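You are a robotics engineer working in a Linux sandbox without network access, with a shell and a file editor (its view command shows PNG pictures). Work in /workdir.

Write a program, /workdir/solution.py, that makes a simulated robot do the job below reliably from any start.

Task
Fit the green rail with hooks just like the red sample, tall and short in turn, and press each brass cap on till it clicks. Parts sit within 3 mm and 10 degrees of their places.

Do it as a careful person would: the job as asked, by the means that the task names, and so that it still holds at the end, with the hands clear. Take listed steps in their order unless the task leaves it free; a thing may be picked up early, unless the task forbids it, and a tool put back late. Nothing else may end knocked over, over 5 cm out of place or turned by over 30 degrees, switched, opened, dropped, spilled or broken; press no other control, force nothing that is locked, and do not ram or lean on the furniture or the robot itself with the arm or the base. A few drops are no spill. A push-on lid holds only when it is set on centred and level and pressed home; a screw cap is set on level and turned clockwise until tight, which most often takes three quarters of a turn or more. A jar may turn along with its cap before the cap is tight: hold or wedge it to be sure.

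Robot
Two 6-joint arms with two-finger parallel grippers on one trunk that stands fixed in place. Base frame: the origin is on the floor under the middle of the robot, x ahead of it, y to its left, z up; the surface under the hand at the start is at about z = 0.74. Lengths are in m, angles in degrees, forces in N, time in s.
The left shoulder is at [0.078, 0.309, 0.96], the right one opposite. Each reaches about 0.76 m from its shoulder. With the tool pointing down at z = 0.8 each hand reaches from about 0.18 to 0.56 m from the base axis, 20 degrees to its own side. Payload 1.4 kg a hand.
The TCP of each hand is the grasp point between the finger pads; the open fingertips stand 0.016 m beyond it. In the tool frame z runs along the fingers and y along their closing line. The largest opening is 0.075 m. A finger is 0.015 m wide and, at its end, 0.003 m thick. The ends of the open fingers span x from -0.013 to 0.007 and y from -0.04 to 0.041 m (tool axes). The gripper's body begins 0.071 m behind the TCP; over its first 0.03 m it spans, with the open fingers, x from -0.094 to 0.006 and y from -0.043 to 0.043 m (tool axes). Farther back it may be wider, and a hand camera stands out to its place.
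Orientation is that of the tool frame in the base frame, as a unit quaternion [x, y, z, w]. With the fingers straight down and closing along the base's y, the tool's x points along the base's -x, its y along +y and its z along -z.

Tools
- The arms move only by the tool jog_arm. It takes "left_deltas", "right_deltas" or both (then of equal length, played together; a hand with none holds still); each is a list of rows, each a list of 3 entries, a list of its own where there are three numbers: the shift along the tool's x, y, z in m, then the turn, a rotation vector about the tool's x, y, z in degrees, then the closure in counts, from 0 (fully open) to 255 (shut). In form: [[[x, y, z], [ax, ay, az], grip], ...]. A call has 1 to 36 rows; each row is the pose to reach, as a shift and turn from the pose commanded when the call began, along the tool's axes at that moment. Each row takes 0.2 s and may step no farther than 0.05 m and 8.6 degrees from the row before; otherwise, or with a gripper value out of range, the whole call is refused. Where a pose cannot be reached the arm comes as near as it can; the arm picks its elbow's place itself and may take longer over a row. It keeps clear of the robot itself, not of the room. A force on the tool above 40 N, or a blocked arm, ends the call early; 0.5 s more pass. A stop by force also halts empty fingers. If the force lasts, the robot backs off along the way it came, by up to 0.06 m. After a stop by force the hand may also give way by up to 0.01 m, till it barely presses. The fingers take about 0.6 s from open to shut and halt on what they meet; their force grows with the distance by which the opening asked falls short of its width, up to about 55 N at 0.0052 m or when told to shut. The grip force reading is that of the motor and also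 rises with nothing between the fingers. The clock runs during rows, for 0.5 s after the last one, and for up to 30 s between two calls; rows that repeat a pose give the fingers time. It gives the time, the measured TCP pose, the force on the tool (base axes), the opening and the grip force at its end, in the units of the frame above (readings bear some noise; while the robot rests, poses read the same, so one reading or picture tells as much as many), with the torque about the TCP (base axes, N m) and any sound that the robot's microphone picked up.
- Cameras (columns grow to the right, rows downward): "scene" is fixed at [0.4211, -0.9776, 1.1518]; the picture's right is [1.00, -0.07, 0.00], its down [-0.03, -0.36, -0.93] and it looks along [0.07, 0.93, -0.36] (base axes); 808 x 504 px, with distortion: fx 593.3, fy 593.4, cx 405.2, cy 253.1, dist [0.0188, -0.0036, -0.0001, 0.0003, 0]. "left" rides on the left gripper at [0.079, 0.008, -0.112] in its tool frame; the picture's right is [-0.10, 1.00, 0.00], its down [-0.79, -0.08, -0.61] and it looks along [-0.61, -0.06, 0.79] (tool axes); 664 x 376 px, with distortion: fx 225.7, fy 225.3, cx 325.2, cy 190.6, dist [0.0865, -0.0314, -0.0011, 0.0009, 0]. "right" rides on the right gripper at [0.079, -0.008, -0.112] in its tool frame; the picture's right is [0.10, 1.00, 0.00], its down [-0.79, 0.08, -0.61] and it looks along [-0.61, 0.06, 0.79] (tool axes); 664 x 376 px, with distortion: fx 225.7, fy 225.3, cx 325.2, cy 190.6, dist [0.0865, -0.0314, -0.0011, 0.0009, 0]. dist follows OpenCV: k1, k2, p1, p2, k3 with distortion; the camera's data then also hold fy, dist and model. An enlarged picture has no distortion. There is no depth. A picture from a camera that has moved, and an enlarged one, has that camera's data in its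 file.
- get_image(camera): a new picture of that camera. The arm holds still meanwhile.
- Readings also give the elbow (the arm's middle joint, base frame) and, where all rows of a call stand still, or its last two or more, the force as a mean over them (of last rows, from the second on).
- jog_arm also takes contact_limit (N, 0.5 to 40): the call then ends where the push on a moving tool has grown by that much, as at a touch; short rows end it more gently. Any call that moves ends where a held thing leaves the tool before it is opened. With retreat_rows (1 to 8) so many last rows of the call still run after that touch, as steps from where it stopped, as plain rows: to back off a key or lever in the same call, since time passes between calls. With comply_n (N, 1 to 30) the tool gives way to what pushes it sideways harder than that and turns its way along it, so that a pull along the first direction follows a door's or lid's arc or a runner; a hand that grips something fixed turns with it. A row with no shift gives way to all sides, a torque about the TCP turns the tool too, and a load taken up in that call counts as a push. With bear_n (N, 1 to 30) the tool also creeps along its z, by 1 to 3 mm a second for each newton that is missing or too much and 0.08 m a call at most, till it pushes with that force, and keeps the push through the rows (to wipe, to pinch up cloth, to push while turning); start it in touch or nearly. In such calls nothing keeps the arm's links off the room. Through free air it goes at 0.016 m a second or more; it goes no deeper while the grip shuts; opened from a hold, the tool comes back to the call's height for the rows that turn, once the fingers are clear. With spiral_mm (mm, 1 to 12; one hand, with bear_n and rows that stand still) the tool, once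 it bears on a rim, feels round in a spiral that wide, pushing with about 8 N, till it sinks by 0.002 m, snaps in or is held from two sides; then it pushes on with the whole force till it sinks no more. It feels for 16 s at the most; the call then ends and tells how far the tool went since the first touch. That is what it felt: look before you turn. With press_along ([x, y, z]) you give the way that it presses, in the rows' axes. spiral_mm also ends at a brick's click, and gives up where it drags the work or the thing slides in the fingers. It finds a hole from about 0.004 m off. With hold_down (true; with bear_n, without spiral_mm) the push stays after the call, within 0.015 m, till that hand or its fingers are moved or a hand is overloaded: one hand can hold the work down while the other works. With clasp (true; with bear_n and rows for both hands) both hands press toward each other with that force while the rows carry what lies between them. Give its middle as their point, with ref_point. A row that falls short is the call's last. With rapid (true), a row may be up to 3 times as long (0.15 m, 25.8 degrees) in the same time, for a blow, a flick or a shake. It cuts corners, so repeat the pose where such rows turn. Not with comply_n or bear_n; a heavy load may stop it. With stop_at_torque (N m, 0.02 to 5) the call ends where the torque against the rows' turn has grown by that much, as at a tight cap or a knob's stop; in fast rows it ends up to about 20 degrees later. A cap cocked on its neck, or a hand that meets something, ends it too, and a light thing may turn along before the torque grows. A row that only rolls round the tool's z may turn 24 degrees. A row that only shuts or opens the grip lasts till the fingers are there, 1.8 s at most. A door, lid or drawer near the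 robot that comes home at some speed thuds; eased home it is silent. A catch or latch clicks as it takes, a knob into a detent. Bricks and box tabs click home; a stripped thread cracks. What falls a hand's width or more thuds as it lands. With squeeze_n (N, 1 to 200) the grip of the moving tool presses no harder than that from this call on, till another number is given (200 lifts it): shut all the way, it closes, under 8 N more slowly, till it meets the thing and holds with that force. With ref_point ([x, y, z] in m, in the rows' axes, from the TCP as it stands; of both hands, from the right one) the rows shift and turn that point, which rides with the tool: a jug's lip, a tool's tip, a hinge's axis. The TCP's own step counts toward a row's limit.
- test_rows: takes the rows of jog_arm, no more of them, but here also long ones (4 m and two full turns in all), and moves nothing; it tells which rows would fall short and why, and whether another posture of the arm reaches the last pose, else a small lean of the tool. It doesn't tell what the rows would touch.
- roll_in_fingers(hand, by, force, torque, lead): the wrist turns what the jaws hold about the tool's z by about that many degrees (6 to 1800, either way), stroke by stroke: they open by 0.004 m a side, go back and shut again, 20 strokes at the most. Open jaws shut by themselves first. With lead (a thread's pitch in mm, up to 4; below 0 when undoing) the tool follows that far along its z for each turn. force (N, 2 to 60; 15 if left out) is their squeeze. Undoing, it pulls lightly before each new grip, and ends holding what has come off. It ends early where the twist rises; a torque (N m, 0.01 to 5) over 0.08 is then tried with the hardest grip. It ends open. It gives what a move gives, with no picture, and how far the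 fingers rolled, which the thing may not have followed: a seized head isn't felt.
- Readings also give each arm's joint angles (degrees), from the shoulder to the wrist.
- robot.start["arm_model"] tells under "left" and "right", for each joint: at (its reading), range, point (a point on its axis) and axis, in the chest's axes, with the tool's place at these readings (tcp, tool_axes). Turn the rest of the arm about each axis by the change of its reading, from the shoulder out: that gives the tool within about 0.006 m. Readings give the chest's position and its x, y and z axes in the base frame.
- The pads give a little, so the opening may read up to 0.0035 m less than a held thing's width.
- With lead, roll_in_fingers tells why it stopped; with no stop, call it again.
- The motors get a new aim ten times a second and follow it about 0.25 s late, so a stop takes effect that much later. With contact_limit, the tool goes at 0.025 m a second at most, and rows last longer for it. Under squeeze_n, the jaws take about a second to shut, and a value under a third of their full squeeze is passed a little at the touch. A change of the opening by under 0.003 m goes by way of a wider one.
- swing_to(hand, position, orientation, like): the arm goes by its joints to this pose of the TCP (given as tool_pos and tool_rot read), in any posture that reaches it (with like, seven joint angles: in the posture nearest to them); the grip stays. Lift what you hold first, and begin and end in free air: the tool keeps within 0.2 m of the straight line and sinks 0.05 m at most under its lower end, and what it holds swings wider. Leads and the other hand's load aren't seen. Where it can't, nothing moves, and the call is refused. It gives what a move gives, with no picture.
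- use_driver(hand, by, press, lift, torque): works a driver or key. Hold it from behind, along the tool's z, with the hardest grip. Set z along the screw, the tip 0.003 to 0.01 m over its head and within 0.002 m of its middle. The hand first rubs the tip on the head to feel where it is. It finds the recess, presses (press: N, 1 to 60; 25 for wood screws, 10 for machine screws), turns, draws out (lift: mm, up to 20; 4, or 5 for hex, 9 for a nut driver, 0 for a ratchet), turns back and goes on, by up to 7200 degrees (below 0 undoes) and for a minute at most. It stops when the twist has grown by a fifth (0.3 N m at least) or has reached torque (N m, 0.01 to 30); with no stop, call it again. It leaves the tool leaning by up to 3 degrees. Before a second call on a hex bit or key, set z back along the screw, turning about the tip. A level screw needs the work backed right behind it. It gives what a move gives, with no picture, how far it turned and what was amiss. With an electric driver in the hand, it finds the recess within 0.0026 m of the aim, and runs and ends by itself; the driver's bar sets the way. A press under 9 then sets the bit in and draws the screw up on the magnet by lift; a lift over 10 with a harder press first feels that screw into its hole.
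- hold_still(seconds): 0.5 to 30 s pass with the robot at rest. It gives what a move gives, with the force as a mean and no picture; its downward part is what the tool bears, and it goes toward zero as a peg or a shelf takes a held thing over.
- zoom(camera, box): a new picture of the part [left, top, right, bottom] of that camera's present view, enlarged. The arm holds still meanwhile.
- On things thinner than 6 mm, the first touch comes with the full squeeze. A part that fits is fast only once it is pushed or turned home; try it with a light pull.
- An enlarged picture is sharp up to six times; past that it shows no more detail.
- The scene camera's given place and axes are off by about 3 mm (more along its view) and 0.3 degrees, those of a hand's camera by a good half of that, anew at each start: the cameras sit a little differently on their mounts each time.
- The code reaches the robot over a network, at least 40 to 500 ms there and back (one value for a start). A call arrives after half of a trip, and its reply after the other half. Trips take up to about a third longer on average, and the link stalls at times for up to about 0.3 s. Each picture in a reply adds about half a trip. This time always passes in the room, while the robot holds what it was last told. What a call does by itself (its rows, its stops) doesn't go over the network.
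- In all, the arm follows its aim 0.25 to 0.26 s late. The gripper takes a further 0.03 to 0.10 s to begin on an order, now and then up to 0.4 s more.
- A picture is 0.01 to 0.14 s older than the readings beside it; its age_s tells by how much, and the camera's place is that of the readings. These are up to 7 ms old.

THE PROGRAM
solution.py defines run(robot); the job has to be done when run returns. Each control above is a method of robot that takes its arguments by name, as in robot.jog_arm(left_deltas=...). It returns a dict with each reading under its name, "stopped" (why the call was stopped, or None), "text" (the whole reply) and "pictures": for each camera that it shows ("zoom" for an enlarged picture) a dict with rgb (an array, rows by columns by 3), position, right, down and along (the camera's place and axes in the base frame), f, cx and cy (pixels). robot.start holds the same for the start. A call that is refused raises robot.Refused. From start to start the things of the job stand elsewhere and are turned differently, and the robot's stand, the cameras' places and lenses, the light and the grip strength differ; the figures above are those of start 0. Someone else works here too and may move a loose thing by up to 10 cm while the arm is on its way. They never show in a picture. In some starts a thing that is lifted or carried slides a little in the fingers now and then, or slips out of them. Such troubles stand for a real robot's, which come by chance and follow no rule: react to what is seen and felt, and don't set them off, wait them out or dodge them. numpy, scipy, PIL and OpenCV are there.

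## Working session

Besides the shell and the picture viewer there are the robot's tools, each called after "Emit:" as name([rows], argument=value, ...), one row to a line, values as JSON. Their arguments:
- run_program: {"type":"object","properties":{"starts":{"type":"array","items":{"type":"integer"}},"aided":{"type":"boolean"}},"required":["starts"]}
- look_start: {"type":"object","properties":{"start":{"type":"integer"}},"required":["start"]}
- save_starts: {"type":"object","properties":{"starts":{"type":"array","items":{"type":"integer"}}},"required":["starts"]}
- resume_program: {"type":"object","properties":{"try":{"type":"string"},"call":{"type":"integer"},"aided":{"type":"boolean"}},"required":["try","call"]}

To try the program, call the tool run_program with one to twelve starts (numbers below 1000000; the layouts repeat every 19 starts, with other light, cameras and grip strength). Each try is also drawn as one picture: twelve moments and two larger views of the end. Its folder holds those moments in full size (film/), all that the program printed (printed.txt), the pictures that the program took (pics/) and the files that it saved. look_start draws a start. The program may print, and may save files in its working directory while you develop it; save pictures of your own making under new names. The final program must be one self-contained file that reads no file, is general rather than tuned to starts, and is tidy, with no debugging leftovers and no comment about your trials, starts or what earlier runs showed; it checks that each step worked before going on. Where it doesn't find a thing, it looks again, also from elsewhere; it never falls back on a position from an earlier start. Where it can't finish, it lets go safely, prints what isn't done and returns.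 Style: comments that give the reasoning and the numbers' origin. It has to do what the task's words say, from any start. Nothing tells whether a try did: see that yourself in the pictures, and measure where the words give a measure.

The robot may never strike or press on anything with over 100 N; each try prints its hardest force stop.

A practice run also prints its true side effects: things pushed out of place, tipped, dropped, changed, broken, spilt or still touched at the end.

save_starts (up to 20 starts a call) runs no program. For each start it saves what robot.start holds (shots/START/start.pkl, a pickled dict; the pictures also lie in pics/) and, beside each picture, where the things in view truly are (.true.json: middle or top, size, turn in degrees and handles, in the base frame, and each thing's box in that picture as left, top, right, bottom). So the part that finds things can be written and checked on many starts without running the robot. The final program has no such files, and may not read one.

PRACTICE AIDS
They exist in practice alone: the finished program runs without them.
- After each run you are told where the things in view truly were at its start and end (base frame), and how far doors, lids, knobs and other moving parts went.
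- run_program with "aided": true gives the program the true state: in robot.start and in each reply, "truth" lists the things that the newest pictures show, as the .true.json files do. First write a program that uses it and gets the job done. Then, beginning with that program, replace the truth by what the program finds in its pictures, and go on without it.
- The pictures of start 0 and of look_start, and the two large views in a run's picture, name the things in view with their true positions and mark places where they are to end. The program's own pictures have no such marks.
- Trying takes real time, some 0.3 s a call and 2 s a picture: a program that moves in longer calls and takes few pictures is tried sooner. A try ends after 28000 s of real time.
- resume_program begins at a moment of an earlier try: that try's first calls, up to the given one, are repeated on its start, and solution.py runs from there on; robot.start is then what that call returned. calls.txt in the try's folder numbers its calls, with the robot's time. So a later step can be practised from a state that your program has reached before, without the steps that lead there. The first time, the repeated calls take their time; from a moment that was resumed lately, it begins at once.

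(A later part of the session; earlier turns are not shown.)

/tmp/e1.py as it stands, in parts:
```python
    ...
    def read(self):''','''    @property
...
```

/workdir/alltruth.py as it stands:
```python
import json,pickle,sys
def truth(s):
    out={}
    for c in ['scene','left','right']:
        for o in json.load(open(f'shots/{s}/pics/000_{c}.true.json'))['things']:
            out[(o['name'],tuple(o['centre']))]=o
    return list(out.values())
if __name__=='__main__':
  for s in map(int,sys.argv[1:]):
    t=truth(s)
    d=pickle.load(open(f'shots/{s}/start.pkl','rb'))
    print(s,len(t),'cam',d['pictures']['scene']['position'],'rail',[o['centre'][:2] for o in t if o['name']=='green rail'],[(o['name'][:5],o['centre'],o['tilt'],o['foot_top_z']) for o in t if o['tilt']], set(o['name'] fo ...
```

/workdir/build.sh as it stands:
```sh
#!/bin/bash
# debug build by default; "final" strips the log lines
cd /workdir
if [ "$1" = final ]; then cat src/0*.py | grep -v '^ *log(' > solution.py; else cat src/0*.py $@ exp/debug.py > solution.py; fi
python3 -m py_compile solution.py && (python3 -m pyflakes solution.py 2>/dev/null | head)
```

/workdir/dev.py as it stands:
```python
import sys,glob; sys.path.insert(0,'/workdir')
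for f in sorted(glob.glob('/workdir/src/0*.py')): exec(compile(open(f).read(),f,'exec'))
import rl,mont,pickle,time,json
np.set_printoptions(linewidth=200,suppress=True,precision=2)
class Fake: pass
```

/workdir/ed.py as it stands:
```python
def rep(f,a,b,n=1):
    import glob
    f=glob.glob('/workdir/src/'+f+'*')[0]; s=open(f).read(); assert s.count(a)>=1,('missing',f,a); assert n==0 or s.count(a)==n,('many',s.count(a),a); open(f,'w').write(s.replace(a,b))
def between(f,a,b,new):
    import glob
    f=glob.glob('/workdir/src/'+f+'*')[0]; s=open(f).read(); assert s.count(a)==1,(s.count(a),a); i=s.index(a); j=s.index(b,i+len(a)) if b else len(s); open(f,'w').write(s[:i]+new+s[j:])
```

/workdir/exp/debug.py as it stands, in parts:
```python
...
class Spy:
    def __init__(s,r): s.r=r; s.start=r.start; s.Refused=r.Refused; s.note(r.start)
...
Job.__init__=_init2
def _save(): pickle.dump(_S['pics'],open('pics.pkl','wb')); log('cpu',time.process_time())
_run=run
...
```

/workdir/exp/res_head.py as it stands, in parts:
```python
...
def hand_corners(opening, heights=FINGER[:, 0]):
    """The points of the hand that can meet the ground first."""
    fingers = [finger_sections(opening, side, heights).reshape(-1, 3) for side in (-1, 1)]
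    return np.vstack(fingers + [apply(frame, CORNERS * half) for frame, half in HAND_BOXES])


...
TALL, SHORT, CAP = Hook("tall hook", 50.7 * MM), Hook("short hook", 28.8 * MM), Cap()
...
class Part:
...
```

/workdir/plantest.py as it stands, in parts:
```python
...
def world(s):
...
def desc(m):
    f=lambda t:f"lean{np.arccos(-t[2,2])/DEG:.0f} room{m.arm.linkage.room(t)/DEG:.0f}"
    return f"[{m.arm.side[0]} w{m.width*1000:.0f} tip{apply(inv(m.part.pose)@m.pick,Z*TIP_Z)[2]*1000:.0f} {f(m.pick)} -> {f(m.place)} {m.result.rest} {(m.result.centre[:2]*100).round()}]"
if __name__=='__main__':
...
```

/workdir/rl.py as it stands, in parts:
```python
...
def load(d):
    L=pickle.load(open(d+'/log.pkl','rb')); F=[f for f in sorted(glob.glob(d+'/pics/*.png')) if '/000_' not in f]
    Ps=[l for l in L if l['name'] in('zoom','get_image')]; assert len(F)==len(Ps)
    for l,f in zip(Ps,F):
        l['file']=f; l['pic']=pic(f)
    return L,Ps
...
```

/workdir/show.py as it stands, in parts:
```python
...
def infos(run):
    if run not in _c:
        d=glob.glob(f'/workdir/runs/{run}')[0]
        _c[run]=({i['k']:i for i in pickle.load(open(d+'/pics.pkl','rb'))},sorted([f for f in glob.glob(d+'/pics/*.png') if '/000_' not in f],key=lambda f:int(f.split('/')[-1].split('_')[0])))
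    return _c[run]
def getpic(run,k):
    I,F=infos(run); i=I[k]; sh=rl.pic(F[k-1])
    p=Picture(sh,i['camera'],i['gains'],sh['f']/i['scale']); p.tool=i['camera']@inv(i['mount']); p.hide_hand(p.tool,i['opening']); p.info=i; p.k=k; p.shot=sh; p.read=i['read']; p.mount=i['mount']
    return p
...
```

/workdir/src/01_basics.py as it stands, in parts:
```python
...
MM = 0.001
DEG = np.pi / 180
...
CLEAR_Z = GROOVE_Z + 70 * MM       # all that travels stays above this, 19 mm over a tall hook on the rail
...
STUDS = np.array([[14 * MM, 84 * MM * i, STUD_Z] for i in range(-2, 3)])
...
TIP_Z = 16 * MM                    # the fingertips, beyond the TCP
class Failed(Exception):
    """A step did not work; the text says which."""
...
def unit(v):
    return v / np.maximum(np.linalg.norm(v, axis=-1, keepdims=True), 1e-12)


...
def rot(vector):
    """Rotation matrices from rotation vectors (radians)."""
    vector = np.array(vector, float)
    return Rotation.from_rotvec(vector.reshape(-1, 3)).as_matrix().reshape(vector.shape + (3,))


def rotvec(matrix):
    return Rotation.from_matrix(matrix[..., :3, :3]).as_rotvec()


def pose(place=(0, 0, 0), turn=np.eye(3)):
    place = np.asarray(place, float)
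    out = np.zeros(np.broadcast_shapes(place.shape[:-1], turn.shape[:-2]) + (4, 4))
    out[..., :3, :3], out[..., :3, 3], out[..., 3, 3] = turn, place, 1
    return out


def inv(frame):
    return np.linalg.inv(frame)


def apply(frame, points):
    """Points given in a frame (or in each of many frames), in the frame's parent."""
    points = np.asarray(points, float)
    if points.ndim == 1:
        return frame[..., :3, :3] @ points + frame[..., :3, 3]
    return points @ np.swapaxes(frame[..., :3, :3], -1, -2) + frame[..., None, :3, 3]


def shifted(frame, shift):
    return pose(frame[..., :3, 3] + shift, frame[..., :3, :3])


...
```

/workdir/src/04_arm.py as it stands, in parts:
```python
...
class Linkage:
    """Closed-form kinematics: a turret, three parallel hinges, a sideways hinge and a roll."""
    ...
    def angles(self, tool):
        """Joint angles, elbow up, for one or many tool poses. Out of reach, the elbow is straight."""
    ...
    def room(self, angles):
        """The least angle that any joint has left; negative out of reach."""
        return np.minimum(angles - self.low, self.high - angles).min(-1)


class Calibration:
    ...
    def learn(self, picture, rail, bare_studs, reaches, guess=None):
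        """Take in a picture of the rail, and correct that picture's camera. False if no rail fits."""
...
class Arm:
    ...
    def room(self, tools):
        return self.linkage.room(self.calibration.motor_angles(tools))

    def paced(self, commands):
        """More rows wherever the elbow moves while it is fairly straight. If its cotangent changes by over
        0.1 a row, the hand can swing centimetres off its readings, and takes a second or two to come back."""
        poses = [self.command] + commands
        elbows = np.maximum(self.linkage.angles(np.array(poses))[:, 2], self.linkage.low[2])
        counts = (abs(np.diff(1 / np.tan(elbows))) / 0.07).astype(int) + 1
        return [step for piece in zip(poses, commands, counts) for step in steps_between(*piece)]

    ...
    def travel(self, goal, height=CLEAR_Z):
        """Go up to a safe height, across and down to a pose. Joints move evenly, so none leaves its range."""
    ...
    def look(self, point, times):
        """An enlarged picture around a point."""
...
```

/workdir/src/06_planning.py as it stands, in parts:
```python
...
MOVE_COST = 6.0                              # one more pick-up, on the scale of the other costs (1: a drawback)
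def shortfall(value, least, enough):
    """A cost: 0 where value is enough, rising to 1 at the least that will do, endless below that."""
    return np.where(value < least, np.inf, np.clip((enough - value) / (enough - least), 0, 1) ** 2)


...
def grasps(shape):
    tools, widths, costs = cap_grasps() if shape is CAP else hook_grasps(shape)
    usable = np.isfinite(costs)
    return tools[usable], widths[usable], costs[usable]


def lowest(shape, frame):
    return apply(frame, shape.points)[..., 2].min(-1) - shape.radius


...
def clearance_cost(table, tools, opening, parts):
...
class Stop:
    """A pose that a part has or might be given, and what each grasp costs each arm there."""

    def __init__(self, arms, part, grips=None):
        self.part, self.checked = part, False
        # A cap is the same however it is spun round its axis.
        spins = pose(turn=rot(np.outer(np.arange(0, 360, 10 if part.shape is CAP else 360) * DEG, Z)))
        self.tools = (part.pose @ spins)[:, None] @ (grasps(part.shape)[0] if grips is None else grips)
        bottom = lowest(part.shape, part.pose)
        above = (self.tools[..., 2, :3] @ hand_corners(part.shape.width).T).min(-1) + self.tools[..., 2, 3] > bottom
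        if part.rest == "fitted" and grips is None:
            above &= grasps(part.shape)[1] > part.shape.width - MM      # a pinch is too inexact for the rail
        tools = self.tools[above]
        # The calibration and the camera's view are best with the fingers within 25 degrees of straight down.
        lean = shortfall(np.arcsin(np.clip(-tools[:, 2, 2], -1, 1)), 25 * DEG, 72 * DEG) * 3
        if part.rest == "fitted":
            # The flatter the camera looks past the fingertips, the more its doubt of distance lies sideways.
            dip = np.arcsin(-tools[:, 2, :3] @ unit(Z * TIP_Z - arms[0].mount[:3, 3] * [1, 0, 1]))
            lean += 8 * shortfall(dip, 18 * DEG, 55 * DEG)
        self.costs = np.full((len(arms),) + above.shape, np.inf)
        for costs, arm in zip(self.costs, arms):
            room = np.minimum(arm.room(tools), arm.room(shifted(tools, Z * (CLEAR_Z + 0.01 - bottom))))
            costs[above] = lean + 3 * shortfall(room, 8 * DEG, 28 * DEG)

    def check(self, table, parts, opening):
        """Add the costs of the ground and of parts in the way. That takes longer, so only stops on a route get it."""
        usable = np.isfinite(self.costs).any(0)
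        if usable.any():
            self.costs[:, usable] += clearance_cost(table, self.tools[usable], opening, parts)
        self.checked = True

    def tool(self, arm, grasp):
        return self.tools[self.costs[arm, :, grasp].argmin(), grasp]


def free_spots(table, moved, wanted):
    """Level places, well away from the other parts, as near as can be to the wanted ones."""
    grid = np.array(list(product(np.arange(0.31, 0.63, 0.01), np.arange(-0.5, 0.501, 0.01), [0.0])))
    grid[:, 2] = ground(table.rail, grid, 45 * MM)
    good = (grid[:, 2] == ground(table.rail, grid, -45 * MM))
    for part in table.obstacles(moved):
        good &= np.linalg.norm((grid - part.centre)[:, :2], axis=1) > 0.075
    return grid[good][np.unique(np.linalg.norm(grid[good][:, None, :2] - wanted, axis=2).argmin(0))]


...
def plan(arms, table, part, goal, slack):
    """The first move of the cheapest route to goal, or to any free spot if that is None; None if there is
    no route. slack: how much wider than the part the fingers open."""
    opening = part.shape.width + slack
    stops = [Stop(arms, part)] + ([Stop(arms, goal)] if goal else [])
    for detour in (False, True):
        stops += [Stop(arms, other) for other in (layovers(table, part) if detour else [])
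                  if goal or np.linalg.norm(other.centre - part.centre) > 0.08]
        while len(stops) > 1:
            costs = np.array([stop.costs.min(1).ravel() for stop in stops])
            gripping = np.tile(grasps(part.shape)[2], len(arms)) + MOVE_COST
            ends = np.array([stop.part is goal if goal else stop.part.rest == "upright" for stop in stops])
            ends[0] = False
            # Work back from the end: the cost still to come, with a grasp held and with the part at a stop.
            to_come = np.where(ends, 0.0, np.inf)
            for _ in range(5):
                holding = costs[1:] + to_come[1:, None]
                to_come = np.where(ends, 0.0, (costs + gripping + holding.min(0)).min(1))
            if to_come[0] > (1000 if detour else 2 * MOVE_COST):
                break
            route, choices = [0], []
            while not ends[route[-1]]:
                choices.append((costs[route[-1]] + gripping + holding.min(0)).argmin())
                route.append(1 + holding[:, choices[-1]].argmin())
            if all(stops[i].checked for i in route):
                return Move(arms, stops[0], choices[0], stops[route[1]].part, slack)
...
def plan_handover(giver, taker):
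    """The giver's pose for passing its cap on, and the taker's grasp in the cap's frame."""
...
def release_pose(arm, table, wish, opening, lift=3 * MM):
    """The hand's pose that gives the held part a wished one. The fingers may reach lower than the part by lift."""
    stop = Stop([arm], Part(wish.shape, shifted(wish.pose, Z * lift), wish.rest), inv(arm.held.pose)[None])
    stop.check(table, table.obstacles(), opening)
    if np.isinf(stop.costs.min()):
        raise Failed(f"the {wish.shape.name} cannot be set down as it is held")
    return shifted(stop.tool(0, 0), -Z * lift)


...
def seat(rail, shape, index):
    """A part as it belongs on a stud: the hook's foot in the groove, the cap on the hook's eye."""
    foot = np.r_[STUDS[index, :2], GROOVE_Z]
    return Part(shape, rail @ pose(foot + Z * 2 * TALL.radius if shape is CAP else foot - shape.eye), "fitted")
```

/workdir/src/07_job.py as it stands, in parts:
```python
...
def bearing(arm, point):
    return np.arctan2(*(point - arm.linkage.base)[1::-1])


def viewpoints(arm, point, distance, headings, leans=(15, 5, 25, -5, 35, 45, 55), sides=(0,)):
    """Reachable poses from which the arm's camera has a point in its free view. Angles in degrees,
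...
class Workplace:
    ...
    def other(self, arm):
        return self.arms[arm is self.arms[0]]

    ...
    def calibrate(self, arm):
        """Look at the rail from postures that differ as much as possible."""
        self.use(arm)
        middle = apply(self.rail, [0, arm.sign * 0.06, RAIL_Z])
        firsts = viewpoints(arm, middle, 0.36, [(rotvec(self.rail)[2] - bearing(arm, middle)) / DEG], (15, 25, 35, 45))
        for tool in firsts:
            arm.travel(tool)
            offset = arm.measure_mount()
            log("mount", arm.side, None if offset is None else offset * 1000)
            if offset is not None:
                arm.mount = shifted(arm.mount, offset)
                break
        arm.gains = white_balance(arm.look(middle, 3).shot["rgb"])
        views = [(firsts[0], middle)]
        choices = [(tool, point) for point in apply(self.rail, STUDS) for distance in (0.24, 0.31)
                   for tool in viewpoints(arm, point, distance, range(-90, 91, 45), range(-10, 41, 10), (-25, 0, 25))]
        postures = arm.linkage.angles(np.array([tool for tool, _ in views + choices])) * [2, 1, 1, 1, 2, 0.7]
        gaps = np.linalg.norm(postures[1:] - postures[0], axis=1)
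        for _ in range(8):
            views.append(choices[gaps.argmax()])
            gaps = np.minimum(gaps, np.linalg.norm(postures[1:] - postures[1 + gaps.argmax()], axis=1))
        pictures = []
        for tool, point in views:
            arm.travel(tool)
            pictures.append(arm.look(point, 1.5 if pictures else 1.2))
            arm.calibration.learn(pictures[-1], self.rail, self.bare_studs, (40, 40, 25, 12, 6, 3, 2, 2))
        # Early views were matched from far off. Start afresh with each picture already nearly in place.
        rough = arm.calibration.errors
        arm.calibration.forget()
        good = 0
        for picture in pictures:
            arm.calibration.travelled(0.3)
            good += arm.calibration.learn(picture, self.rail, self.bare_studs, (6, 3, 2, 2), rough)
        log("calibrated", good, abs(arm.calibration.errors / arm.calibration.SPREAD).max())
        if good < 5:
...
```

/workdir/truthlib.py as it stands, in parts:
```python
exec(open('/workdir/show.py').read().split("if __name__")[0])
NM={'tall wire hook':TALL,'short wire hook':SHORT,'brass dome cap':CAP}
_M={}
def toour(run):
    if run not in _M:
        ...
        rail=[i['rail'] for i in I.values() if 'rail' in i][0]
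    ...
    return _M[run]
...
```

Emit:
resume_program(try="016_start35", call=508, aided=true)

```text
start 35: the program ran to its end; ended at 884 s after 72 calls; force stops 0; side effects: hr cap4 is still touched; picture: runs/019_start35/film.png
truly, at the start (base frame, m): tall wire hook middle [0.523, 0.158, 0.777], turned 174.0 degrees; short wire hook middle [0.486, -0.353, 0.766], turned 130.0 degrees; tall wire hook middle [0.541, -0.04, 0.777], turned 34.0 degrees; short wire hook middle [0.628, 0.164, 0.766], turned 44.0 degrees; tall wire hook middle [0.571, 0.083, 0.777], turned -16.0 degrees; brass dome cap middle [0.459, 0.205, 0.759], turned -83.0 degrees; brass dome cap middle [0.376, 0.242, 0.747], turned -85.0 degrees; brass dome cap middle [0.378, 0.166, 0.747], turned -53.0 degrees; brass dome cap middle [0.372, -0.298, 0.747], turned -13.0 degrees; brass dome cap middle [0.572, -0.193, 0.759], turned -57.0 degrees; green rail middle [0.453, -0.05, 0.763], turned -90.0 degrees
truly, at the end (base frame, m): tall wire hook middle [0.456, 0.117, 0.789], turned -91.0 degrees; short wire hook middle [0.455, -0.135, 0.778], turned -92.0 degrees; tall wire hook middle [0.456, -0.218, 0.789], turned -91.0 degrees; short wire hook middle [0.456, 0.034, 0.778], turned -90.0 degrees; tall wire hook middle [0.454, -0.051, 0.789], turned -90.0 degrees; brass dome cap middle [0.459, 0.205, 0.759], turned -83.0 degrees; brass dome cap middle [0.376, 0.242, 0.747], turned -85.0 degrees; brass dome cap middle [0.378, 0.166, 0.747], turned -53.0 degrees; brass dome cap middle [0.446, 0.302, 0.759], turned 14.0 degrees; brass dome cap middle [0.46, -0.208, 0.887], turned -58.0 degrees; green rail middle [0.453, -0.05, 0.763], turned -90.0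 degrees; hook rail job board middle [0.671, -0.05, 0.786], turned -90.0 degrees
near [12. 28. 76. 59. -1.  0.] [-0. -0. -0.]
far [12. 56. 28. 80. -1. -0.] [ 1. -0.  1.]
near [12. 28. 76. 60. -1.  0.] [-1.  0. -1.]
far [12. 60. 20. 85. -1. -0.] [3. 1. 2.]
near [12. 28. 76. 60. -1. -0.] [ 1. -0. -0.]
q [ 12.  -0. 121.  45.  -0.  -0.] [-0.  0.  1.]
q [13. 28. 77. 60. -1.  0.] [ 1. -0.  1.]
q [12. 28. 77. 61. 64. -1.] [ 0. -0.  0.]
q [ 12.  28.  77.  60. -64.   0.] [0. 1. 0.]
q [12. 28. 77. 60. -0.  1.] [-0.  0.  0.]
q [ 12.  50.  90. -61.  65.  91.] [ 0. -0. -0.]
q [ 12.  50.  90. -60.   0.  90.] [ 0. -0.  0.]
q [-40.  28.  77.  60.  -0. -90.] [-0.  0. -0.]
q [12. 29. 76. 85.  0. -0.] [-1.  0.  0.]
q [12. 29. 76. 10.  0. -0.] [1. 1. 1.]
q [ 13.  11. 135.  10.  -0.   1.] [-0. -0. -0.]
q [12. 27. 77. 60.  0. -0.] [ 0. -0.  0.]
```

```bash
cd /workdir && export OMP_NUM_THREADS=1 && cat > ang.py <<'EOF'
exec(open('/workdir/truthlib.py').read())
run=sys.argv[1]; I=infos(run)[0]
st=pickle.load(open('shots/0/start.pkl','rb')); L={s:Linkage(st,s) for s in ('left','right')}
for k in map(int,sys.argv[2:]):
    i=I[k]; q=L[i['side']].angles(i['read']); print(k,i['n'],i['side'],(q/DEG).round(),'room',round(L[i['side']].room(q)/DEG),(i['read'][:3,3]*1000).round())
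EOF
python3 ang.py 016_start7 59 60 61 62; python3 ang.py 016_start19 1 2 3 4 5;  python3 ang.py 016_start29 1 2 3 4 5
```

```text
59 224 right [  1.  41.  66.  74.   2. 108.] room 10 [ 505. -244.  850.]
60 227 right [  1.  44.  70.  65.   2. 108.] room 10 [ 506. -243.  804.]
61 238 right [32. 58. 32. 89.  1. 31.] room 13 [435. -33. 858.]
62 239 right [32. 58. 32. 89.  1. 31.] room 13 [435. -33. 858.]
1 4 left [-43.  20.  72.  64.  -0. -43.] room 38 [356. -17. 970.]
2 5 left [-43.  20.  72.  64.  -0. -43.] room 38 [355. -17. 970.]
3 7 left [-43.  20.  72.  64.  -0. -43.] room 38 [356. -17. 970.]
4 9 left [-12.   9. 110.  34. -38.  66.] room 50 [409. 155. 886.]
5 11 left [-69.  47.  52.  64.  33.  67.] room 37 [ 356. -121.  913.]
1 4 left [-34.  23.  61.  80.  -0. -34.] room 21 [379.  54. 984.]
2 5 left [-34.  23.  62.  80.  -0. -34.] room 21 [379.  54. 984.]
3 7 left [-34.  23.  62.  80.  -0. -34.] room 21 [379.  54. 984.]
4 9 left [  2.  -1. 119.  35. -39.  69.] room 42 [390. 239. 894.]
5 11 left [-61.  13. 111.  39.  43.  49.] room 45 [331.  98. 901.]
```

```bash
cd /workdir && export OMP_NUM_THREADS=1 && cat > /tmp/e4.py <<'EOF'
from ed import *
rep('04','/ 0.07).astype','/ 0.05).astype')
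between('06','''        self.part, self.checked = part, False
''','''def free_spots(''','''        self.part, self.checked = part, False
        self.grips = grasps(part.shape)[0] if grip is None else grip[None]
        # A cap is the same however it is spun round its axis.
        self.spins = part.pose @ pose(turn=rot(np.outer(np.arange(0, 360, 10 if part.shape is CAP else 360) * DEG, Z)))
        tools, bottom = self.spins[:, None] @ self.grips, lowest(part.shape, part.pose)
        above = (tools[..., 2, :3] @ hand_corners(part.shape.width).T).min(-1) + tools[..., 2, 3] > bottom
        if part.rest == "fitted" and grip is None:
            above &= grasps(part.shape)[1] > part.shape.width - MM      # a pinch is too inexact for the rail
        tools = tools[above]
        # A real grip differs a little from the planned one, so it may go a little past the plan's limits.
        leeway = 0 if grip is None else 5 * DEG
        # The calibration and the camera's view are best with the fingers within 25 degrees of straight down.
        lean = 3 * shortfall(np.arcsin(np.clip(-tools[:, 2, 2], -1, 1)), 25 * DEG - leeway, 72 * DEG)
        if part.rest == "fitted":
            # The flatter the camera looks past the fingertips, the more its doubt of distance lies sideways.
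            dip = np.arcsin(-tools[:, 2, :3] @ unit(Z * TIP_Z - arms[0].mount[:3, 3] * [1, 0, 1]))
            lean += 8 * shortfall(dip, 18 * DEG - leeway, 55 * DEG)
        self.costs = np.full((len(arms),) + above.shape, np.inf, np.float32)
        for costs, arm in zip(self.costs, arms):
            room = np.minimum(arm.room(tools), arm.room(shifted(tools, Z * (CLEAR_Z + 0.01 - bottom))))
            costs[above] = lean + 3 * shortfall(room, 8 * DEG - leeway, 28 * DEG)

    def check(self, table, parts, opening):
        """Add the costs of the ground and of parts in the way. That takes longer, so only stops on a route get it."""
        spins, grips = np.nonzero(np.isfinite(self.costs).any(0))
        for start in range(0, len(spins), 200):                          # in batches, to spare memory
            spin, grip = spins[start:start + 200], grips[start:start + 200]
            self.costs[:, spin, grip] += clearance_cost(table, self.spins[spin] @ self.grips[grip], opening, parts)
        self.checked = True

    def tool(self, arm, grasp):
        return self.spins[self.costs[arm, :, grasp].argmin()] @ self.grips[grasp]


''')
rep('06','def __init__(self, arms, part, grips=None):','def __init__(self, arms, part, grip=None):')
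rep('06','''"""A pose that a part has or might be given, and what each grasp costs each arm there."""''','''"""A pose that a part has or might be given, and what each grasp (or one real grip) costs each arm there."""''')
rep('06','inv(arm.held.pose)[None])','inv(arm.held.pose))')
rep('06','gripping = np.tile(grasps(part.shape)[2], len(arms)) + MOVE_COST','gripping = np.tile(grasps(part.shape)[2] + MOVE_COST, len(arms)).astype(np.float32)')
rep('06','to_come = np.where(ends, 0.0, np.inf)','to_come = np.where(ends, 0, np.inf).astype(np.float32)')
rep('06','to_come = np.where(ends, 0.0, (costs + gripping + holding.min(0)).min(1))','to_come[~ends] = (costs + (gripping + holding.min(0))).min(1)[~ends]')
between('07','''        views = [(firsts[0], middle)]
''','''        # Early views were''','''        pictures, postures, point = [], [], middle
        weights = np.array([2, 1, 1, 1, 2, 0.7])         # joints that have less travel count more
        for _ in range(9):
            arm.travel(tool)
            pictures.append(arm.look(point, 1.5 if pictures else 1.2))
            arm.calibration.learn(pictures[-1], self.rail, self.bare_studs, (40, 40, 25, 12, 6, 3, 2, 2))
            postures.append(arm.linkage.angles(tool) * weights)
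            views = [(tool, stud) for stud in apply(self.rail, STUDS) for distance in (0.24, 0.31)
                     for tool in viewpoints(arm, stud, distance, range(-90, 91, 45), range(-10, 41, 10), (-25, 0, 25))]
            gaps = cdist(arm.linkage.angles(np.array([tool for tool, _ in views])) * weights, postures).min(1)
            tool, point = views[gaps.argmax()]
''')
rep('07','''        firsts = viewpoints(arm, middle, 0.36, [(rotvec(self.rail)[2] - bearing(arm, middle)) / DEG], (15, 25, 35, 45))
        for tool in firsts:
''','''        tools = viewpoints(arm, middle, 0.36, [(rotvec(self.rail)[2] - bearing(arm, middle)) / DEG, 0], (15, 25, 35, 45))
        if not len(tools):
            raise Failed(f"the rail is out of the {self.other(arm).side} arm's reach")
        for tool in tools:
'''.replace('self.other(arm).side','arm.side'))
EOF
PYTHONPATH=. python3 /tmp/e4.py; sed -i "s/log('cpu',time.process_time())/log('cpu',time.process_time(),'MB',__import__('resource').getrusage(0).ru_maxrss\/1e3)/" exp/debug.py; cat > /tmp/t.py <<'EOF'
exec(open('/workdir/plantest.py').read().split("if __name__")[0])
import resource
mem=lambda:resource.getrusage(0).ru_maxrss/1e3
print(mem(),[len(grasps(s)[0]) for s in (TALL,SHORT,CAP)],mem())
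arms,tb=world(14)
c=[p for p in tb.loose if p.shape is CAP][0]; t=time.time(); m=plan(arms,tb,c,seat(tb.rail,CAP,0),13*MM); print('cap',time.time()-t,mem())
arms[0].held=Part(CAP,inv(grasps(CAP)[0][grasps(CAP)[0][:,2,2].argmax()]),'held'); log=lambda *a:0; t=time.time(); plan_handover(*arms); print('handover',time.time()-t,mem())
p=[p for p in tb.loose if p.rest!='upright'][0]
t=time.time(); m=plan(arms,tb,p,seat(tb.rail,TALL,0),13*MM); print(time.time()-t, m and (m.result.rest,m.result.centre),mem())
exec(open('/workdir/show.py').read().split("if __name__")[0])
p=getpic('016_start35',108); [getattr(p,k) for k in 'steel brass green light'.split()]; print({k:(v.dtype.name,v.nbytes/1e6) for k,v in p.__dict__.items() if isinstance(v,np.ndarray) and v.size>1000})
EOF
python3 /tmp/t.py
```

```text
95.056 [3675, 1635, 370] 123.308
cap 3.2166128158569336 123.308
handover 0.029412269592285156 123.308
4.228266477584839 ('right side', array([ 0.35, -0.33,  0.75])) 231.924
{'rgb': ('float32', 3.003936), 'clear': ('float32', 1.001312), 'light': ('float32', 1.001312), 'green': ('float32', 1.001312), 'yellow': ('float32', 1.001312), 'colour': ('float32', 1.001312), 'wire': ('float32', 1.001312), 'steel': ('float32', 1.001312), 'brass': ('float32', 1.001312)}
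```

```bash
cd /workdir && ./build.sh && cat > summ.sh <<'EOF'
#!/bin/bash
# summary of a batch: ./summ.sh 020
cd /workdir/runs
for d in $1_start*; do echo "$d moves $(grep -c ' MOVE' $d/dbg.txt) high $(grep -c HIGH $d/dbg.txt) $(grep -E 'TROUBLE|NOMOVE|Error' $d/dbg.txt | sed 's/TROUBLE //' | cut -c1-70 | head -8 | tr '\n' ';') $(grep cpu $d/dbg.txt | awk '{printf "cpu %d MB %d",$4,$6}')"; done
grep -h "over pic" $1_*/dbg.txt | sed 's/.*ERR \[//; s/\].*//' | python3 -c "
import sys,numpy as np
a=np.array([[float(x) for x in l.split()] for l in sys.stdin if 'over' not in l and len(l.split())==3]); print('over',len(a),a.mean(0).round(2),a.std(0).round(2),abs(a).max(0))"
EOF
chmod +x summ.sh
```

```text
(no output)
```

Emit:
run_program(starts=[19,29,14,35,21,22,23,28,31,32,36,37], aided=true)

```text
start 19: the program ran to its end; ended at 1255 s after 670 calls; force stops 0; side effects: none; picture: runs/020_start19/film.png
truly, at the start (base frame, m): tall wire hook middle [0.348, -0.156, 0.765], turned 30.0 degrees; short wire hook middle [0.594, -0.3, 0.766], turned 76.0 degrees; tall wire hook middle [0.511, -0.355, 0.777], turned -32.0 degrees; short wire hook middle [0.617, -0.124, 0.766], turned -176.0 degrees; tall wire hook middle [0.522, 0.206, 0.777], turned -43.0 degrees; brass dome cap middle [0.372, -0.026, 0.747], turned -95.0 degrees; brass dome cap middle [0.455, 0.208, 0.759], turned -177.0 degrees; brass dome cap middle [0.625, 0.141, 0.759], turned -8.0 degrees; brass dome cap middle [0.509, -0.051, 0.759], turned -120.0 degrees; brass dome cap middle [0.519, -0.497, 0.759], turned 110.0 degrees; green rail middle [0.453, -0.15, 0.763], turned -90.0 degrees; hook rail job board middle [0.671, -0.15, 0.786], turned -90.0 degrees
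truly, at the end (base frame, m): tall wire hook middle [0.456, -0.15, 0.789], turned -90.0 degrees; short wire hook middle [0.455, -0.234, 0.778], turned -89.0 degrees; tall wire hook middle [0.455, -0.317, 0.789], turned -90.0 degrees; short wire hook middle [0.455, -0.067, 0.778], turned -90.0 degrees; tall wire hook middle [0.456, 0.018, 0.789], turned -90.0 degrees; brass dome cap middle [0.468, -0.15, 0.774], turned -37.0 degrees; brass dome cap middle [0.468, 0.018, 0.774], turned 123.0 degrees; brass dome cap middle [0.468, -0.066, 0.774], turned 2.0 degrees; brass dome cap middle [0.468, -0.234, 0.774], turned -120.0 degrees; brass dome cap middle [0.468, -0.318, 0.774], turned 110.0 degrees; green rail middle [0.454, -0.15, 0.763], turned -90.0 degrees
Trying again: the tall hook has slid in the fingers.

start 29: the program ran to its end; ended at 1185 s after 678 calls; force stops 0; side effects: none; picture: runs/020_start29/film.png
truly, at the start (base frame, m): tall wire hook middle [0.375, 0.231, 0.765], turned -89.0 degrees; short wire hook middle [0.641, -0.082, 0.766], turned -13.0 degrees; tall wire hook middle [0.497, -0.355, 0.777], turned 72.0 degrees; short wire hook middle [0.613, 0.282, 0.766], turned -2.0 degrees; tall wire hook middle [0.549, 0.357, 0.777], turned -136.0 degrees; brass dome cap middle [0.51, 0.303, 0.759], turned -104.0 degrees; brass dome cap middle [0.448, 0.256, 0.759], turned -75.0 degrees; brass dome cap middle [0.636, 0.013, 0.759], turned 152.0 degrees; brass dome cap middle [0.367, -0.063, 0.747], turned 77.0 degrees; brass dome cap middle [0.592, -0.112, 0.759], turned 22.0 degrees
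truly, at the end (base frame, m): tall wire hook middle [0.455, 0.117, 0.789], turned -90.0 degrees; short wire hook middle [0.456, -0.134, 0.778], turned -89.0 degrees; tall wire hook middle [0.455, -0.218, 0.789], turned -90.0 degrees; short wire hook middle [0.456, 0.035, 0.778], turned -89.0 degrees; tall wire hook middle [0.456, -0.05, 0.789], turned -89.0 degrees; brass dome cap middle [0.467, 0.118, 0.774], turned -110.0 degrees; brass dome cap middle [0.467, 0.034, 0.774], turned -157.0 degrees; brass dome cap middle [0.467, -0.05, 0.774], turned 118.0 degrees; brass dome cap middle [0.467, -0.134, 0.774], turned 77.0 degrees; brass dome cap middle [0.468, -0.218, 0.774], turned 3.0 degrees
Trying again: the short hook has slid in the fingers.
Trying again: the cap has been moved.

start 14: the program did not end by itself; ended at 460 s after 204 calls; force stops 0; side effects: none; picture: runs/020_start14/film.png
truly, at the start (base frame, m): tall wire hook middle [0.455, 0.416, 0.777], turned 159.0 degrees; short wire hook middle [0.605, -0.186, 0.766], turned 155.0 degrees; tall wire hook middle [0.356, -0.228, 0.747], turned -150.0 degrees; short wire hook middle [0.538, 0.409, 0.766], turned 39.0 degrees; tall wire hook middle [0.552, 0.097, 0.777], turned -98.0 degrees; brass dome cap middle [0.625, -0.044, 0.759], turned 93.0 degrees; brass dome cap middle [0.61, 0.217, 0.759], turned 144.0 degrees; brass dome cap middle [0.387, 0.127, 0.747], turned -29.0 degrees; brass dome cap middle [0.457, -0.286, 0.759], turned 66.0 degrees; brass dome cap middle [0.461, -0.229, 0.759], turned 87.0 degrees; green rail middle [0.453, 0.05, 0.763], turned -90.0 degrees
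truly, at the end (base frame, m): tall wire hook middle [0.455, 0.416, 0.777], turned 159.0 degrees; short wire hook middle [0.605, -0.186, 0.766], turned 155.0 degrees; tall wire hook middle [0.357, -0.341, 0.765], turned -89.0 degrees; short wire hook middle [0.538, 0.409, 0.766], turned 39.0 degrees; tall wire hook middle [0.552, 0.097, 0.777], turned -98.0 degrees; brass dome cap middle [0.625, -0.044, 0.759], turned 93.0 degrees; brass dome cap middle [0.61, 0.217, 0.759], turned 144.0 degrees; brass dome cap middle [0.387, 0.127, 0.747], turned -29.0 degrees; brass dome cap middle [0.457, -0.286, 0.759], turned 66.0 degrees; brass dome cap middle [0.461, -0.229, 0.759], turned 87.0 degrees; green rail middle [0.453, 0.05, 0.763], turned -90.0 degrees

start 35: the program ran to its end; ended at 1229 s after 719 calls; force stops 0; side effects: none; picture: runs/020_start35/film.png
truly, at the start (base frame, m): tall wire hook middle [0.523, 0.158, 0.777], turned 174.0 degrees; short wire hook middle [0.486, -0.353, 0.766], turned 130.0 degrees; tall wire hook middle [0.541, -0.04, 0.777], turned 34.0 degrees; short wire hook middle [0.628, 0.164, 0.766], turned 44.0 degrees; tall wire hook middle [0.571, 0.083, 0.777], turned -16.0 degrees; brass dome cap middle [0.459, 0.205, 0.759], turned -83.0 degrees; brass dome cap middle [0.376, 0.242, 0.747], turned -85.0 degrees; brass dome cap middle [0.378, 0.166, 0.747], turned -53.0 degrees; brass dome cap middle [0.372, -0.298, 0.747], turned -13.0 degrees; brass dome cap middle [0.572, -0.193, 0.759], turned -57.0 degrees; green rail middle [0.453, -0.05, 0.763], turned -90.0 degrees
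truly, at the end (base frame, m): tall wire hook middle [0.455, 0.118, 0.789], turned -89.0 degrees; short wire hook middle [0.456, -0.134, 0.778], turned -91.0 degrees; tall wire hook middle [0.455, -0.217, 0.789], turned -91.0 degrees; short wire hook middle [0.455, 0.035, 0.778], turned -89.0 degrees; tall wire hook middle [0.456, -0.049, 0.789], turned -90.0 degrees; brass dome cap middle [0.467, -0.05, 0.774], turned -114.0 degrees; brass dome cap middle [0.467, 0.034, 0.774], turned -23.0 degrees; brass dome cap middle [0.467, -0.134, 0.774], turned -113.0 degrees; brass dome cap middle [0.467, 0.118, 0.774], turned -79.0 degrees; brass dome cap middle [0.467, -0.218, 0.774], turned -60.0 degrees
Trying again: the tall hook is not as it was.
Trying again: the cap is not as it was.
Trying again: the cap is not as it was.
Trying again: the cap is not as it was.

start 21: the program ran to its end; ended at 1008 s after 572 calls; force stops 0; side effects: none; picture: runs/020_start21/film.png
truly, at the start (base frame, m): tall wire hook middle [0.427, -0.162, 0.765], turned -71.0 degrees; short wire hook middle [0.499, -0.419, 0.766], turned -12.0 degrees; tall wire hook middle [0.466, -0.356, 0.777], turned 165.0 degrees; short wire hook middle [0.689, 0.144, 0.766], turned -143.0 degrees; tall wire hook middle [0.569, 0.3, 0.777], turned -112.0 degrees; brass dome cap middle [0.673, -0.197, 0.759], turned -104.0 degrees; brass dome cap middle [0.692, -0.24, 0.759], turned -89.0 degrees; brass dome cap middle [0.426, -0.043, 0.747], turned 114.0 degrees; brass dome cap middle [0.62, -0.303, 0.759], turned -1.0 degrees; brass dome cap middle [0.548, -0.423, 0.759], turned -76.0 degrees
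truly, at the end (base frame, m): tall wire hook middle [0.505, -0.1, 0.789], turned -91.0 degrees; short wire hook middle [0.505, -0.184, 0.778], turned -91.0 degrees; tall wire hook middle [0.506, -0.267, 0.789], turned -91.0 degrees; short wire hook middle [0.504, -0.016, 0.778], turned -89.0 degrees; tall wire hook middle [0.505, 0.068, 0.789], turned -89.0 degrees; brass dome cap middle [0.518, -0.016, 0.774], turned -103.0 degrees; brass dome cap middle [0.518, -0.1, 0.774], turned -83.0 degrees; brass dome cap middle [0.518, 0.068, 0.774], turned 111.0 degrees; brass dome cap middle [0.518, -0.184, 0.774], turned -3.0 degrees; brass dome cap middle [0.518, -0.268, 0.774], turned -68.0 degrees

start 22: the program ran to its end; ended at 1086 s after 647 calls; force stops 0; side effects: none; picture: runs/020_start22/film.png
truly, at the start (base frame, m): tall wire hook middle [0.538, -0.004, 0.777], turned -4.0 degrees; short wire hook middle [0.427, -0.386, 0.766], turned -56.0 degrees; tall wire hook middle [0.593, -0.369, 0.777], turned -84.0 degrees; short wire hook middle [0.616, 0.127, 0.766], turned -14.0 degrees; tall wire hook middle [0.6, 0.026, 0.777], turned -2.0 degrees; brass dome cap middle [0.354, 0.12, 0.747], turned -23.0 degrees; brass dome cap middle [0.374, 0.119, 0.749], turned 112.0 degrees; brass dome cap middle [0.516, 0.117, 0.759], turned -48.0 degrees; brass dome cap middle [0.377, -0.242, 0.747], turned 120.0 degrees; brass dome cap middle [0.469, -0.331, 0.759], turned 170.0 degrees; green rail middle [0.453, -0.1, 0.763], turned -90.0 degrees; hook rail job board middle [0.671, -0.1, 0.786], turned -90.0 degrees
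truly, at the end (base frame, m): tall wire hook middle [0.454, -0.099, 0.789], turned -92.0 degrees; short wire hook middle [0.455, -0.184, 0.778], turned -90.0 degrees; tall wire hook middle [0.454, -0.267, 0.789], turned -91.0 degrees; short wire hook middle [0.455, -0.016, 0.778], turned -89.0 degrees; tall wire hook middle [0.456, 0.068, 0.789], turned -90.0 degrees; brass dome cap middle [0.467, -0.016, 0.774], turned -141.0 degrees; brass dome cap middle [0.467, -0.1, 0.774], turned -103.0 degrees; brass dome cap middle [0.467, 0.068, 0.774], turned -40.0 degrees; brass dome cap middle [0.467, -0.184, 0.774], turned 118.0 degrees; brass dome cap middle [0.467, -0.268, 0.774], turned -161.0 degrees

start 23: the program ran to its end; ended at 1081 s after 622 calls; force stops 0; side effects: none; picture: runs/020_start23/film.png
truly, at the start (base frame, m): tall wire hook middle [0.522, 0.336, 0.777], turned -54.0 degrees; short wire hook middle [0.42, -0.372, 0.766], turned 117.0 degrees; tall wire hook middle [0.378, -0.327, 0.765], turned -120.0 degrees; short wire hook middle [0.601, 0.064, 0.766], turned -117.0 degrees; tall wire hook middle [0.434, 0.292, 0.777], turned 46.0 degrees; brass dome cap middle [0.39, -0.187, 0.752], turned -168.0 degrees; brass dome cap middle [0.563, -0.233, 0.759], turned 157.0 degrees; brass dome cap middle [0.498, -0.288, 0.759], turned 178.0 degrees; brass dome cap middle [0.635, -0.143, 0.759], turned 163.0 degrees; brass dome cap middle [0.599, 0.016, 0.759], turned 49.0 degrees; green rail middle [0.453, -0.05, 0.763], turned -90.0 degrees
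truly, at the end (base frame, m): tall wire hook middle [0.455, 0.118, 0.789], turned -89.0 degrees; short wire hook middle [0.454, -0.134, 0.778], turned -91.0 degrees; tall wire hook middle [0.454, -0.217, 0.789], turned -90.0 degrees; short wire hook middle [0.456, 0.034, 0.778], turned -88.0 degrees; tall wire hook middle [0.455, -0.051, 0.789], turned -91.0 degrees; brass dome cap middle [0.468, -0.05, 0.774], turned 97.0 degrees; brass dome cap middle [0.467, -0.134, 0.774], turned 157.0 degrees; brass dome cap middle [0.467, -0.218, 0.774], turned -122.0 degrees; brass dome cap middle [0.468, 0.034, 0.774], turned 160.0 degrees; brass dome cap middle [0.468, 0.118, 0.774], turned 75.0 degrees
Trying again: the cap has slid in the fingers.

start 28: the program ran to its end; ended at 1072 s after 591 calls; force stops 0; side effects: none; picture: runs/020_start28/film.png
truly, at the start (base frame, m): tall wire hook middle [0.345, -0.111, 0.747], turned 3.0 degrees; short wire hook middle [0.358, -0.199, 0.754], turned -40.0 degrees; tall wire hook middle [0.52, -0.222, 0.777], turned 107.0 degrees; short wire hook middle [0.407, 0.227, 0.766], turned -180.0 degrees; tall wire hook middle [0.446, 0.223, 0.777], turned -40.0 degrees; brass dome cap middle [0.636, 0.058, 0.759], turned -48.0 degrees; brass dome cap middle [0.512, -0.315, 0.759], turned -97.0 degrees; brass dome cap middle [0.555, -0.351, 0.759], turned -34.0 degrees; brass dome cap middle [0.575, 0.171, 0.759], turned 85.0 degrees; brass dome cap middle [0.588, -0.054, 0.759], turned 1.0 degrees; green rail middle [0.453, -0.05, 0.763], turned -90.0 degrees
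truly, at the end (base frame, m): tall wire hook middle [0.456, -0.049, 0.789], turned -91.0 degrees; short wire hook middle [0.455, -0.134, 0.778], turned -92.0 degrees; tall wire hook middle [0.455, -0.217, 0.789], turned -90.0 degrees; short wire hook middle [0.455, 0.034, 0.778], turned -91.0 degrees; tall wire hook middle [0.455, 0.118, 0.789], turned -91.0 degrees; brass dome cap middle [0.468, 0.034, 0.774], turned -100.0 degrees; brass dome cap middle [0.468, -0.134, 0.774], turned -80.0 degrees; brass dome cap middle [0.468, -0.218, 0.774], turned -34.0 degrees; brass dome cap middle [0.468, 0.118, 0.774], turned 82.0 degrees; brass dome cap middle [0.468, -0.05, 0.774], turned -19.0 degrees

start 31: the program ran to its end; ended at 1423 s after 761 calls; force stops 0; side effects: none; picture: runs/020_start31/film.png
truly, at the start (base frame, m): tall wire hook middle [0.554, 0.342, 0.777], turned 45.0 degrees; short wire hook middle [0.413, -0.294, 0.766], turned -138.0 degrees; tall wire hook middle [0.364, -0.175, 0.765], turned 84.0 degrees; short wire hook middle [0.527, 0.3, 0.766], turned 89.0 degrees; tall wire hook middle [0.349, 0.22, 0.76], turned -111.0 degrees; brass dome cap middle [0.641, 0.102, 0.759], turned 30.0 degrees; brass dome cap middle [0.355, -0.243, 0.747], turned -7.0 degrees; brass dome cap middle [0.541, -0.366, 0.759], turned -136.0 degrees; brass dome cap middle [0.638, -0.121, 0.759], turned -10.0 degrees; brass dome cap middle [0.559, 0.011, 0.759], turned 50.0 degrees; green rail middle [0.453, -0.05, 0.763], turned -90.0 degrees; hook rail job board middle [0.671, -0.05, 0.786], turned -90.0 degrees
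truly, at the end (base frame, m): tall wire hook middle [0.455, 0.117, 0.789], turned -90.0 degrees; short wire hook middle [0.455, -0.134, 0.778], turned -91.0 degrees; tall wire hook middle [0.454, -0.218, 0.789], turned -91.0 degrees; short wire hook middle [0.454, 0.034, 0.778], turned -90.0 degrees; tall wire hook middle [0.456, -0.05, 0.789], turned -90.0 degrees; brass dome cap middle [0.468, 0.118, 0.774], turned 54.0 degrees; brass dome cap middle [0.468, -0.134, 0.774], turned 4.0 degrees; brass dome cap middle [0.468, -0.218, 0.774], turned -135.0 degrees; brass dome cap middle [0.468, -0.05, 0.774], turned -32.0 degrees; brass dome cap middle [0.468, 0.034, 0.774], turned 20.0 degrees
Trying again: the tall hook is not as it was.
Trying again: the tall hook is not as it was.
Trying again: the tall hook is not as it was.
Trying again: the cap has been moved.

start 32: the program ran to its end; ended at 1286 s after 702 calls; force stops 0; side effects: none; picture: runs/020_start32/film.png
truly, at the start (base frame, m): tall wire hook middle [0.636, 0.097, 0.777], turned -124.0 degrees; short wire hook middle [0.388, -0.144, 0.754], turned -2.0 degrees; tall wire hook middle [0.524, -0.101, 0.777], turned -26.0 degrees; short wire hook middle [0.514, 0.199, 0.766], turned 101.0 degrees; tall wire hook middle [0.458, 0.098, 0.777], turned 162.0 degrees; brass dome cap middle [0.375, 0.014, 0.747], turned -170.0 degrees; brass dome cap middle [0.455, 0.232, 0.759], turned -129.0 degrees; brass dome cap middle [0.377, 0.162, 0.747], turned 14.0 degrees; brass dome cap middle [0.371, -0.305, 0.747], turned -49.0 degrees; brass dome cap middle [0.554, -0.215, 0.759], turned -129.0 degrees; green rail middle [0.453, -0.15, 0.763], turned -90.0 degrees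; hook rail job board middle [0.671, -0.15, 0.786], turned -90.0 degrees
truly, at the end (base frame, m): tall wire hook middle [0.455, -0.15, 0.789], turned -90.0 degrees; short wire hook middle [0.456, -0.235, 0.778], turned -90.0 degrees; tall wire hook middle [0.456, -0.319, 0.789], turned -90.0 degrees; short wire hook middle [0.455, -0.067, 0.778], turned -91.0 degrees; tall wire hook middle [0.456, 0.017, 0.789], turned -91.0 degrees; brass dome cap middle [0.468, -0.234, 0.774], turned 79.0 degrees; brass dome cap middle [0.468, -0.066, 0.774], turned 161.0 degrees; brass dome cap middle [0.468, -0.15, 0.774], turned 84.0 degrees; brass dome cap middle [0.468, 0.018, 0.774], turned -128.0 degrees; brass dome cap middle [0.468, -0.318, 0.774], turned -135.0 degrees; green rail middle [0.454, -0.15, 0.763], turned -90.0 degrees
Trying again: the cap has been moved.

start 36: the program ran to its end; ended at 1890 s after 1024 calls; force stops 0; side effects: none; picture: runs/020_start36/film.png
truly, at the start (base frame, m): tall wire hook middle [0.537, 0.164, 0.777], turned -23.0 degrees; short wire hook middle [0.687, -0.125, 0.766], turned -7.0 degrees; tall wire hook middle [0.467, -0.416, 0.777], turned -173.0 degrees; short wire hook middle [0.574, 0.012, 0.766], turned 41.0 degrees; tall wire hook middle [0.493, 0.231, 0.777], turned 75.0 degrees; brass dome cap middle [0.426, 0.01, 0.747], turned -139.0 degrees; brass dome cap middle [0.643, -0.254, 0.759], turned 103.0 degrees; brass dome cap middle [0.647, 0.018, 0.759], turned 29.0 degrees; brass dome cap middle [0.438, -0.229, 0.747], turned -9.0 degrees; brass dome cap middle [0.576, -0.388, 0.759], turned 70.0 degrees; green rail middle [0.503, -0.15, 0.763], turned -90.0 degrees
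truly, at the end (base frame, m): tall wire hook middle [0.506, 0.018, 0.789], turned -90.0 degrees; short wire hook middle [0.363, -0.319, 0.747], turned -51.0 degrees; tall wire hook middle [0.506, -0.318, 0.789], turned -91.0 degrees; short wire hook middle [0.505, -0.066, 0.778], turned -90.0 degrees; tall wire hook middle [0.505, -0.15, 0.789], turned -90.0 degrees; brass dome cap middle [0.517, -0.066, 0.774], turned -101.0 degrees; brass dome cap middle [0.643, -0.254, 0.759], turned 103.0 degrees; brass dome cap middle [0.517, 0.018, 0.774], turned 24.0 degrees; brass dome cap middle [0.517, -0.15, 0.774], turned -20.0 degrees; brass dome cap middle [0.517, -0.318, 0.774], turned 70.0 degrees; green rail middle [0.503, -0.15, 0.763], turned -90.0 degrees
Trying again: the right arm fell short of a pose.
Not done: the short hook on stud 2 from the right.
Not done: the cap on stud 2 from the right.

start 37: the program ran to its end; ended at 1133 s after 675 calls; force stops 0; side effects: none; picture: runs/020_start37/film.png
truly, at the start (base frame, m): tall wire hook middle [0.357, 0.29, 0.747], turned -70.0 degrees; short wire hook middle [0.394, -0.362, 0.766], turned 92.0 degrees; tall wire hook middle [0.369, -0.32, 0.757], turned 177.0 degrees; short wire hook middle [0.575, 0.31, 0.766], turned 38.0 degrees; tall wire hook middle [0.566, 0.04, 0.777], turned -131.0 degrees; brass dome cap middle [0.566, -0.135, 0.759], turned 175.0 degrees; brass dome cap middle [0.47, 0.3, 0.759], turned 149.0 degrees; brass dome cap middle [0.516, -0.344, 0.759], turned -168.0 degrees; brass dome cap middle [0.646, -0.154, 0.759], turned -177.0 degrees; brass dome cap middle [0.355, -0.299, 0.747], turned -42.0 degrees; green rail middle [0.453, -0.05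, 0.763], turned -90.0 degrees
truly, at the end (base frame, m): tall wire hook middle [0.454, 0.118, 0.789], turned -90.0 degrees; short wire hook middle [0.455, -0.133, 0.778], turned -88.0 degrees; tall wire hook middle [0.454, -0.218, 0.789], turned -90.0 degrees; short wire hook middle [0.455, 0.033, 0.778], turned -91.0 degrees; tall wire hook middle [0.456, -0.05, 0.789], turned -90.0 degrees; brass dome cap middle [0.468, -0.05, 0.774], turned 143.0 degrees; brass dome cap middle [0.468, 0.118, 0.774], turned 160.0 degrees; brass dome cap middle [0.468, -0.218, 0.774], turned -167.0 degrees; brass dome cap middle [0.468, 0.034, 0.774], turned -180.0 degrees; brass dome cap middle [0.468, -0.134, 0.774], turned -34.0 degrees
Trying again: the tall hook is not as it was.
```

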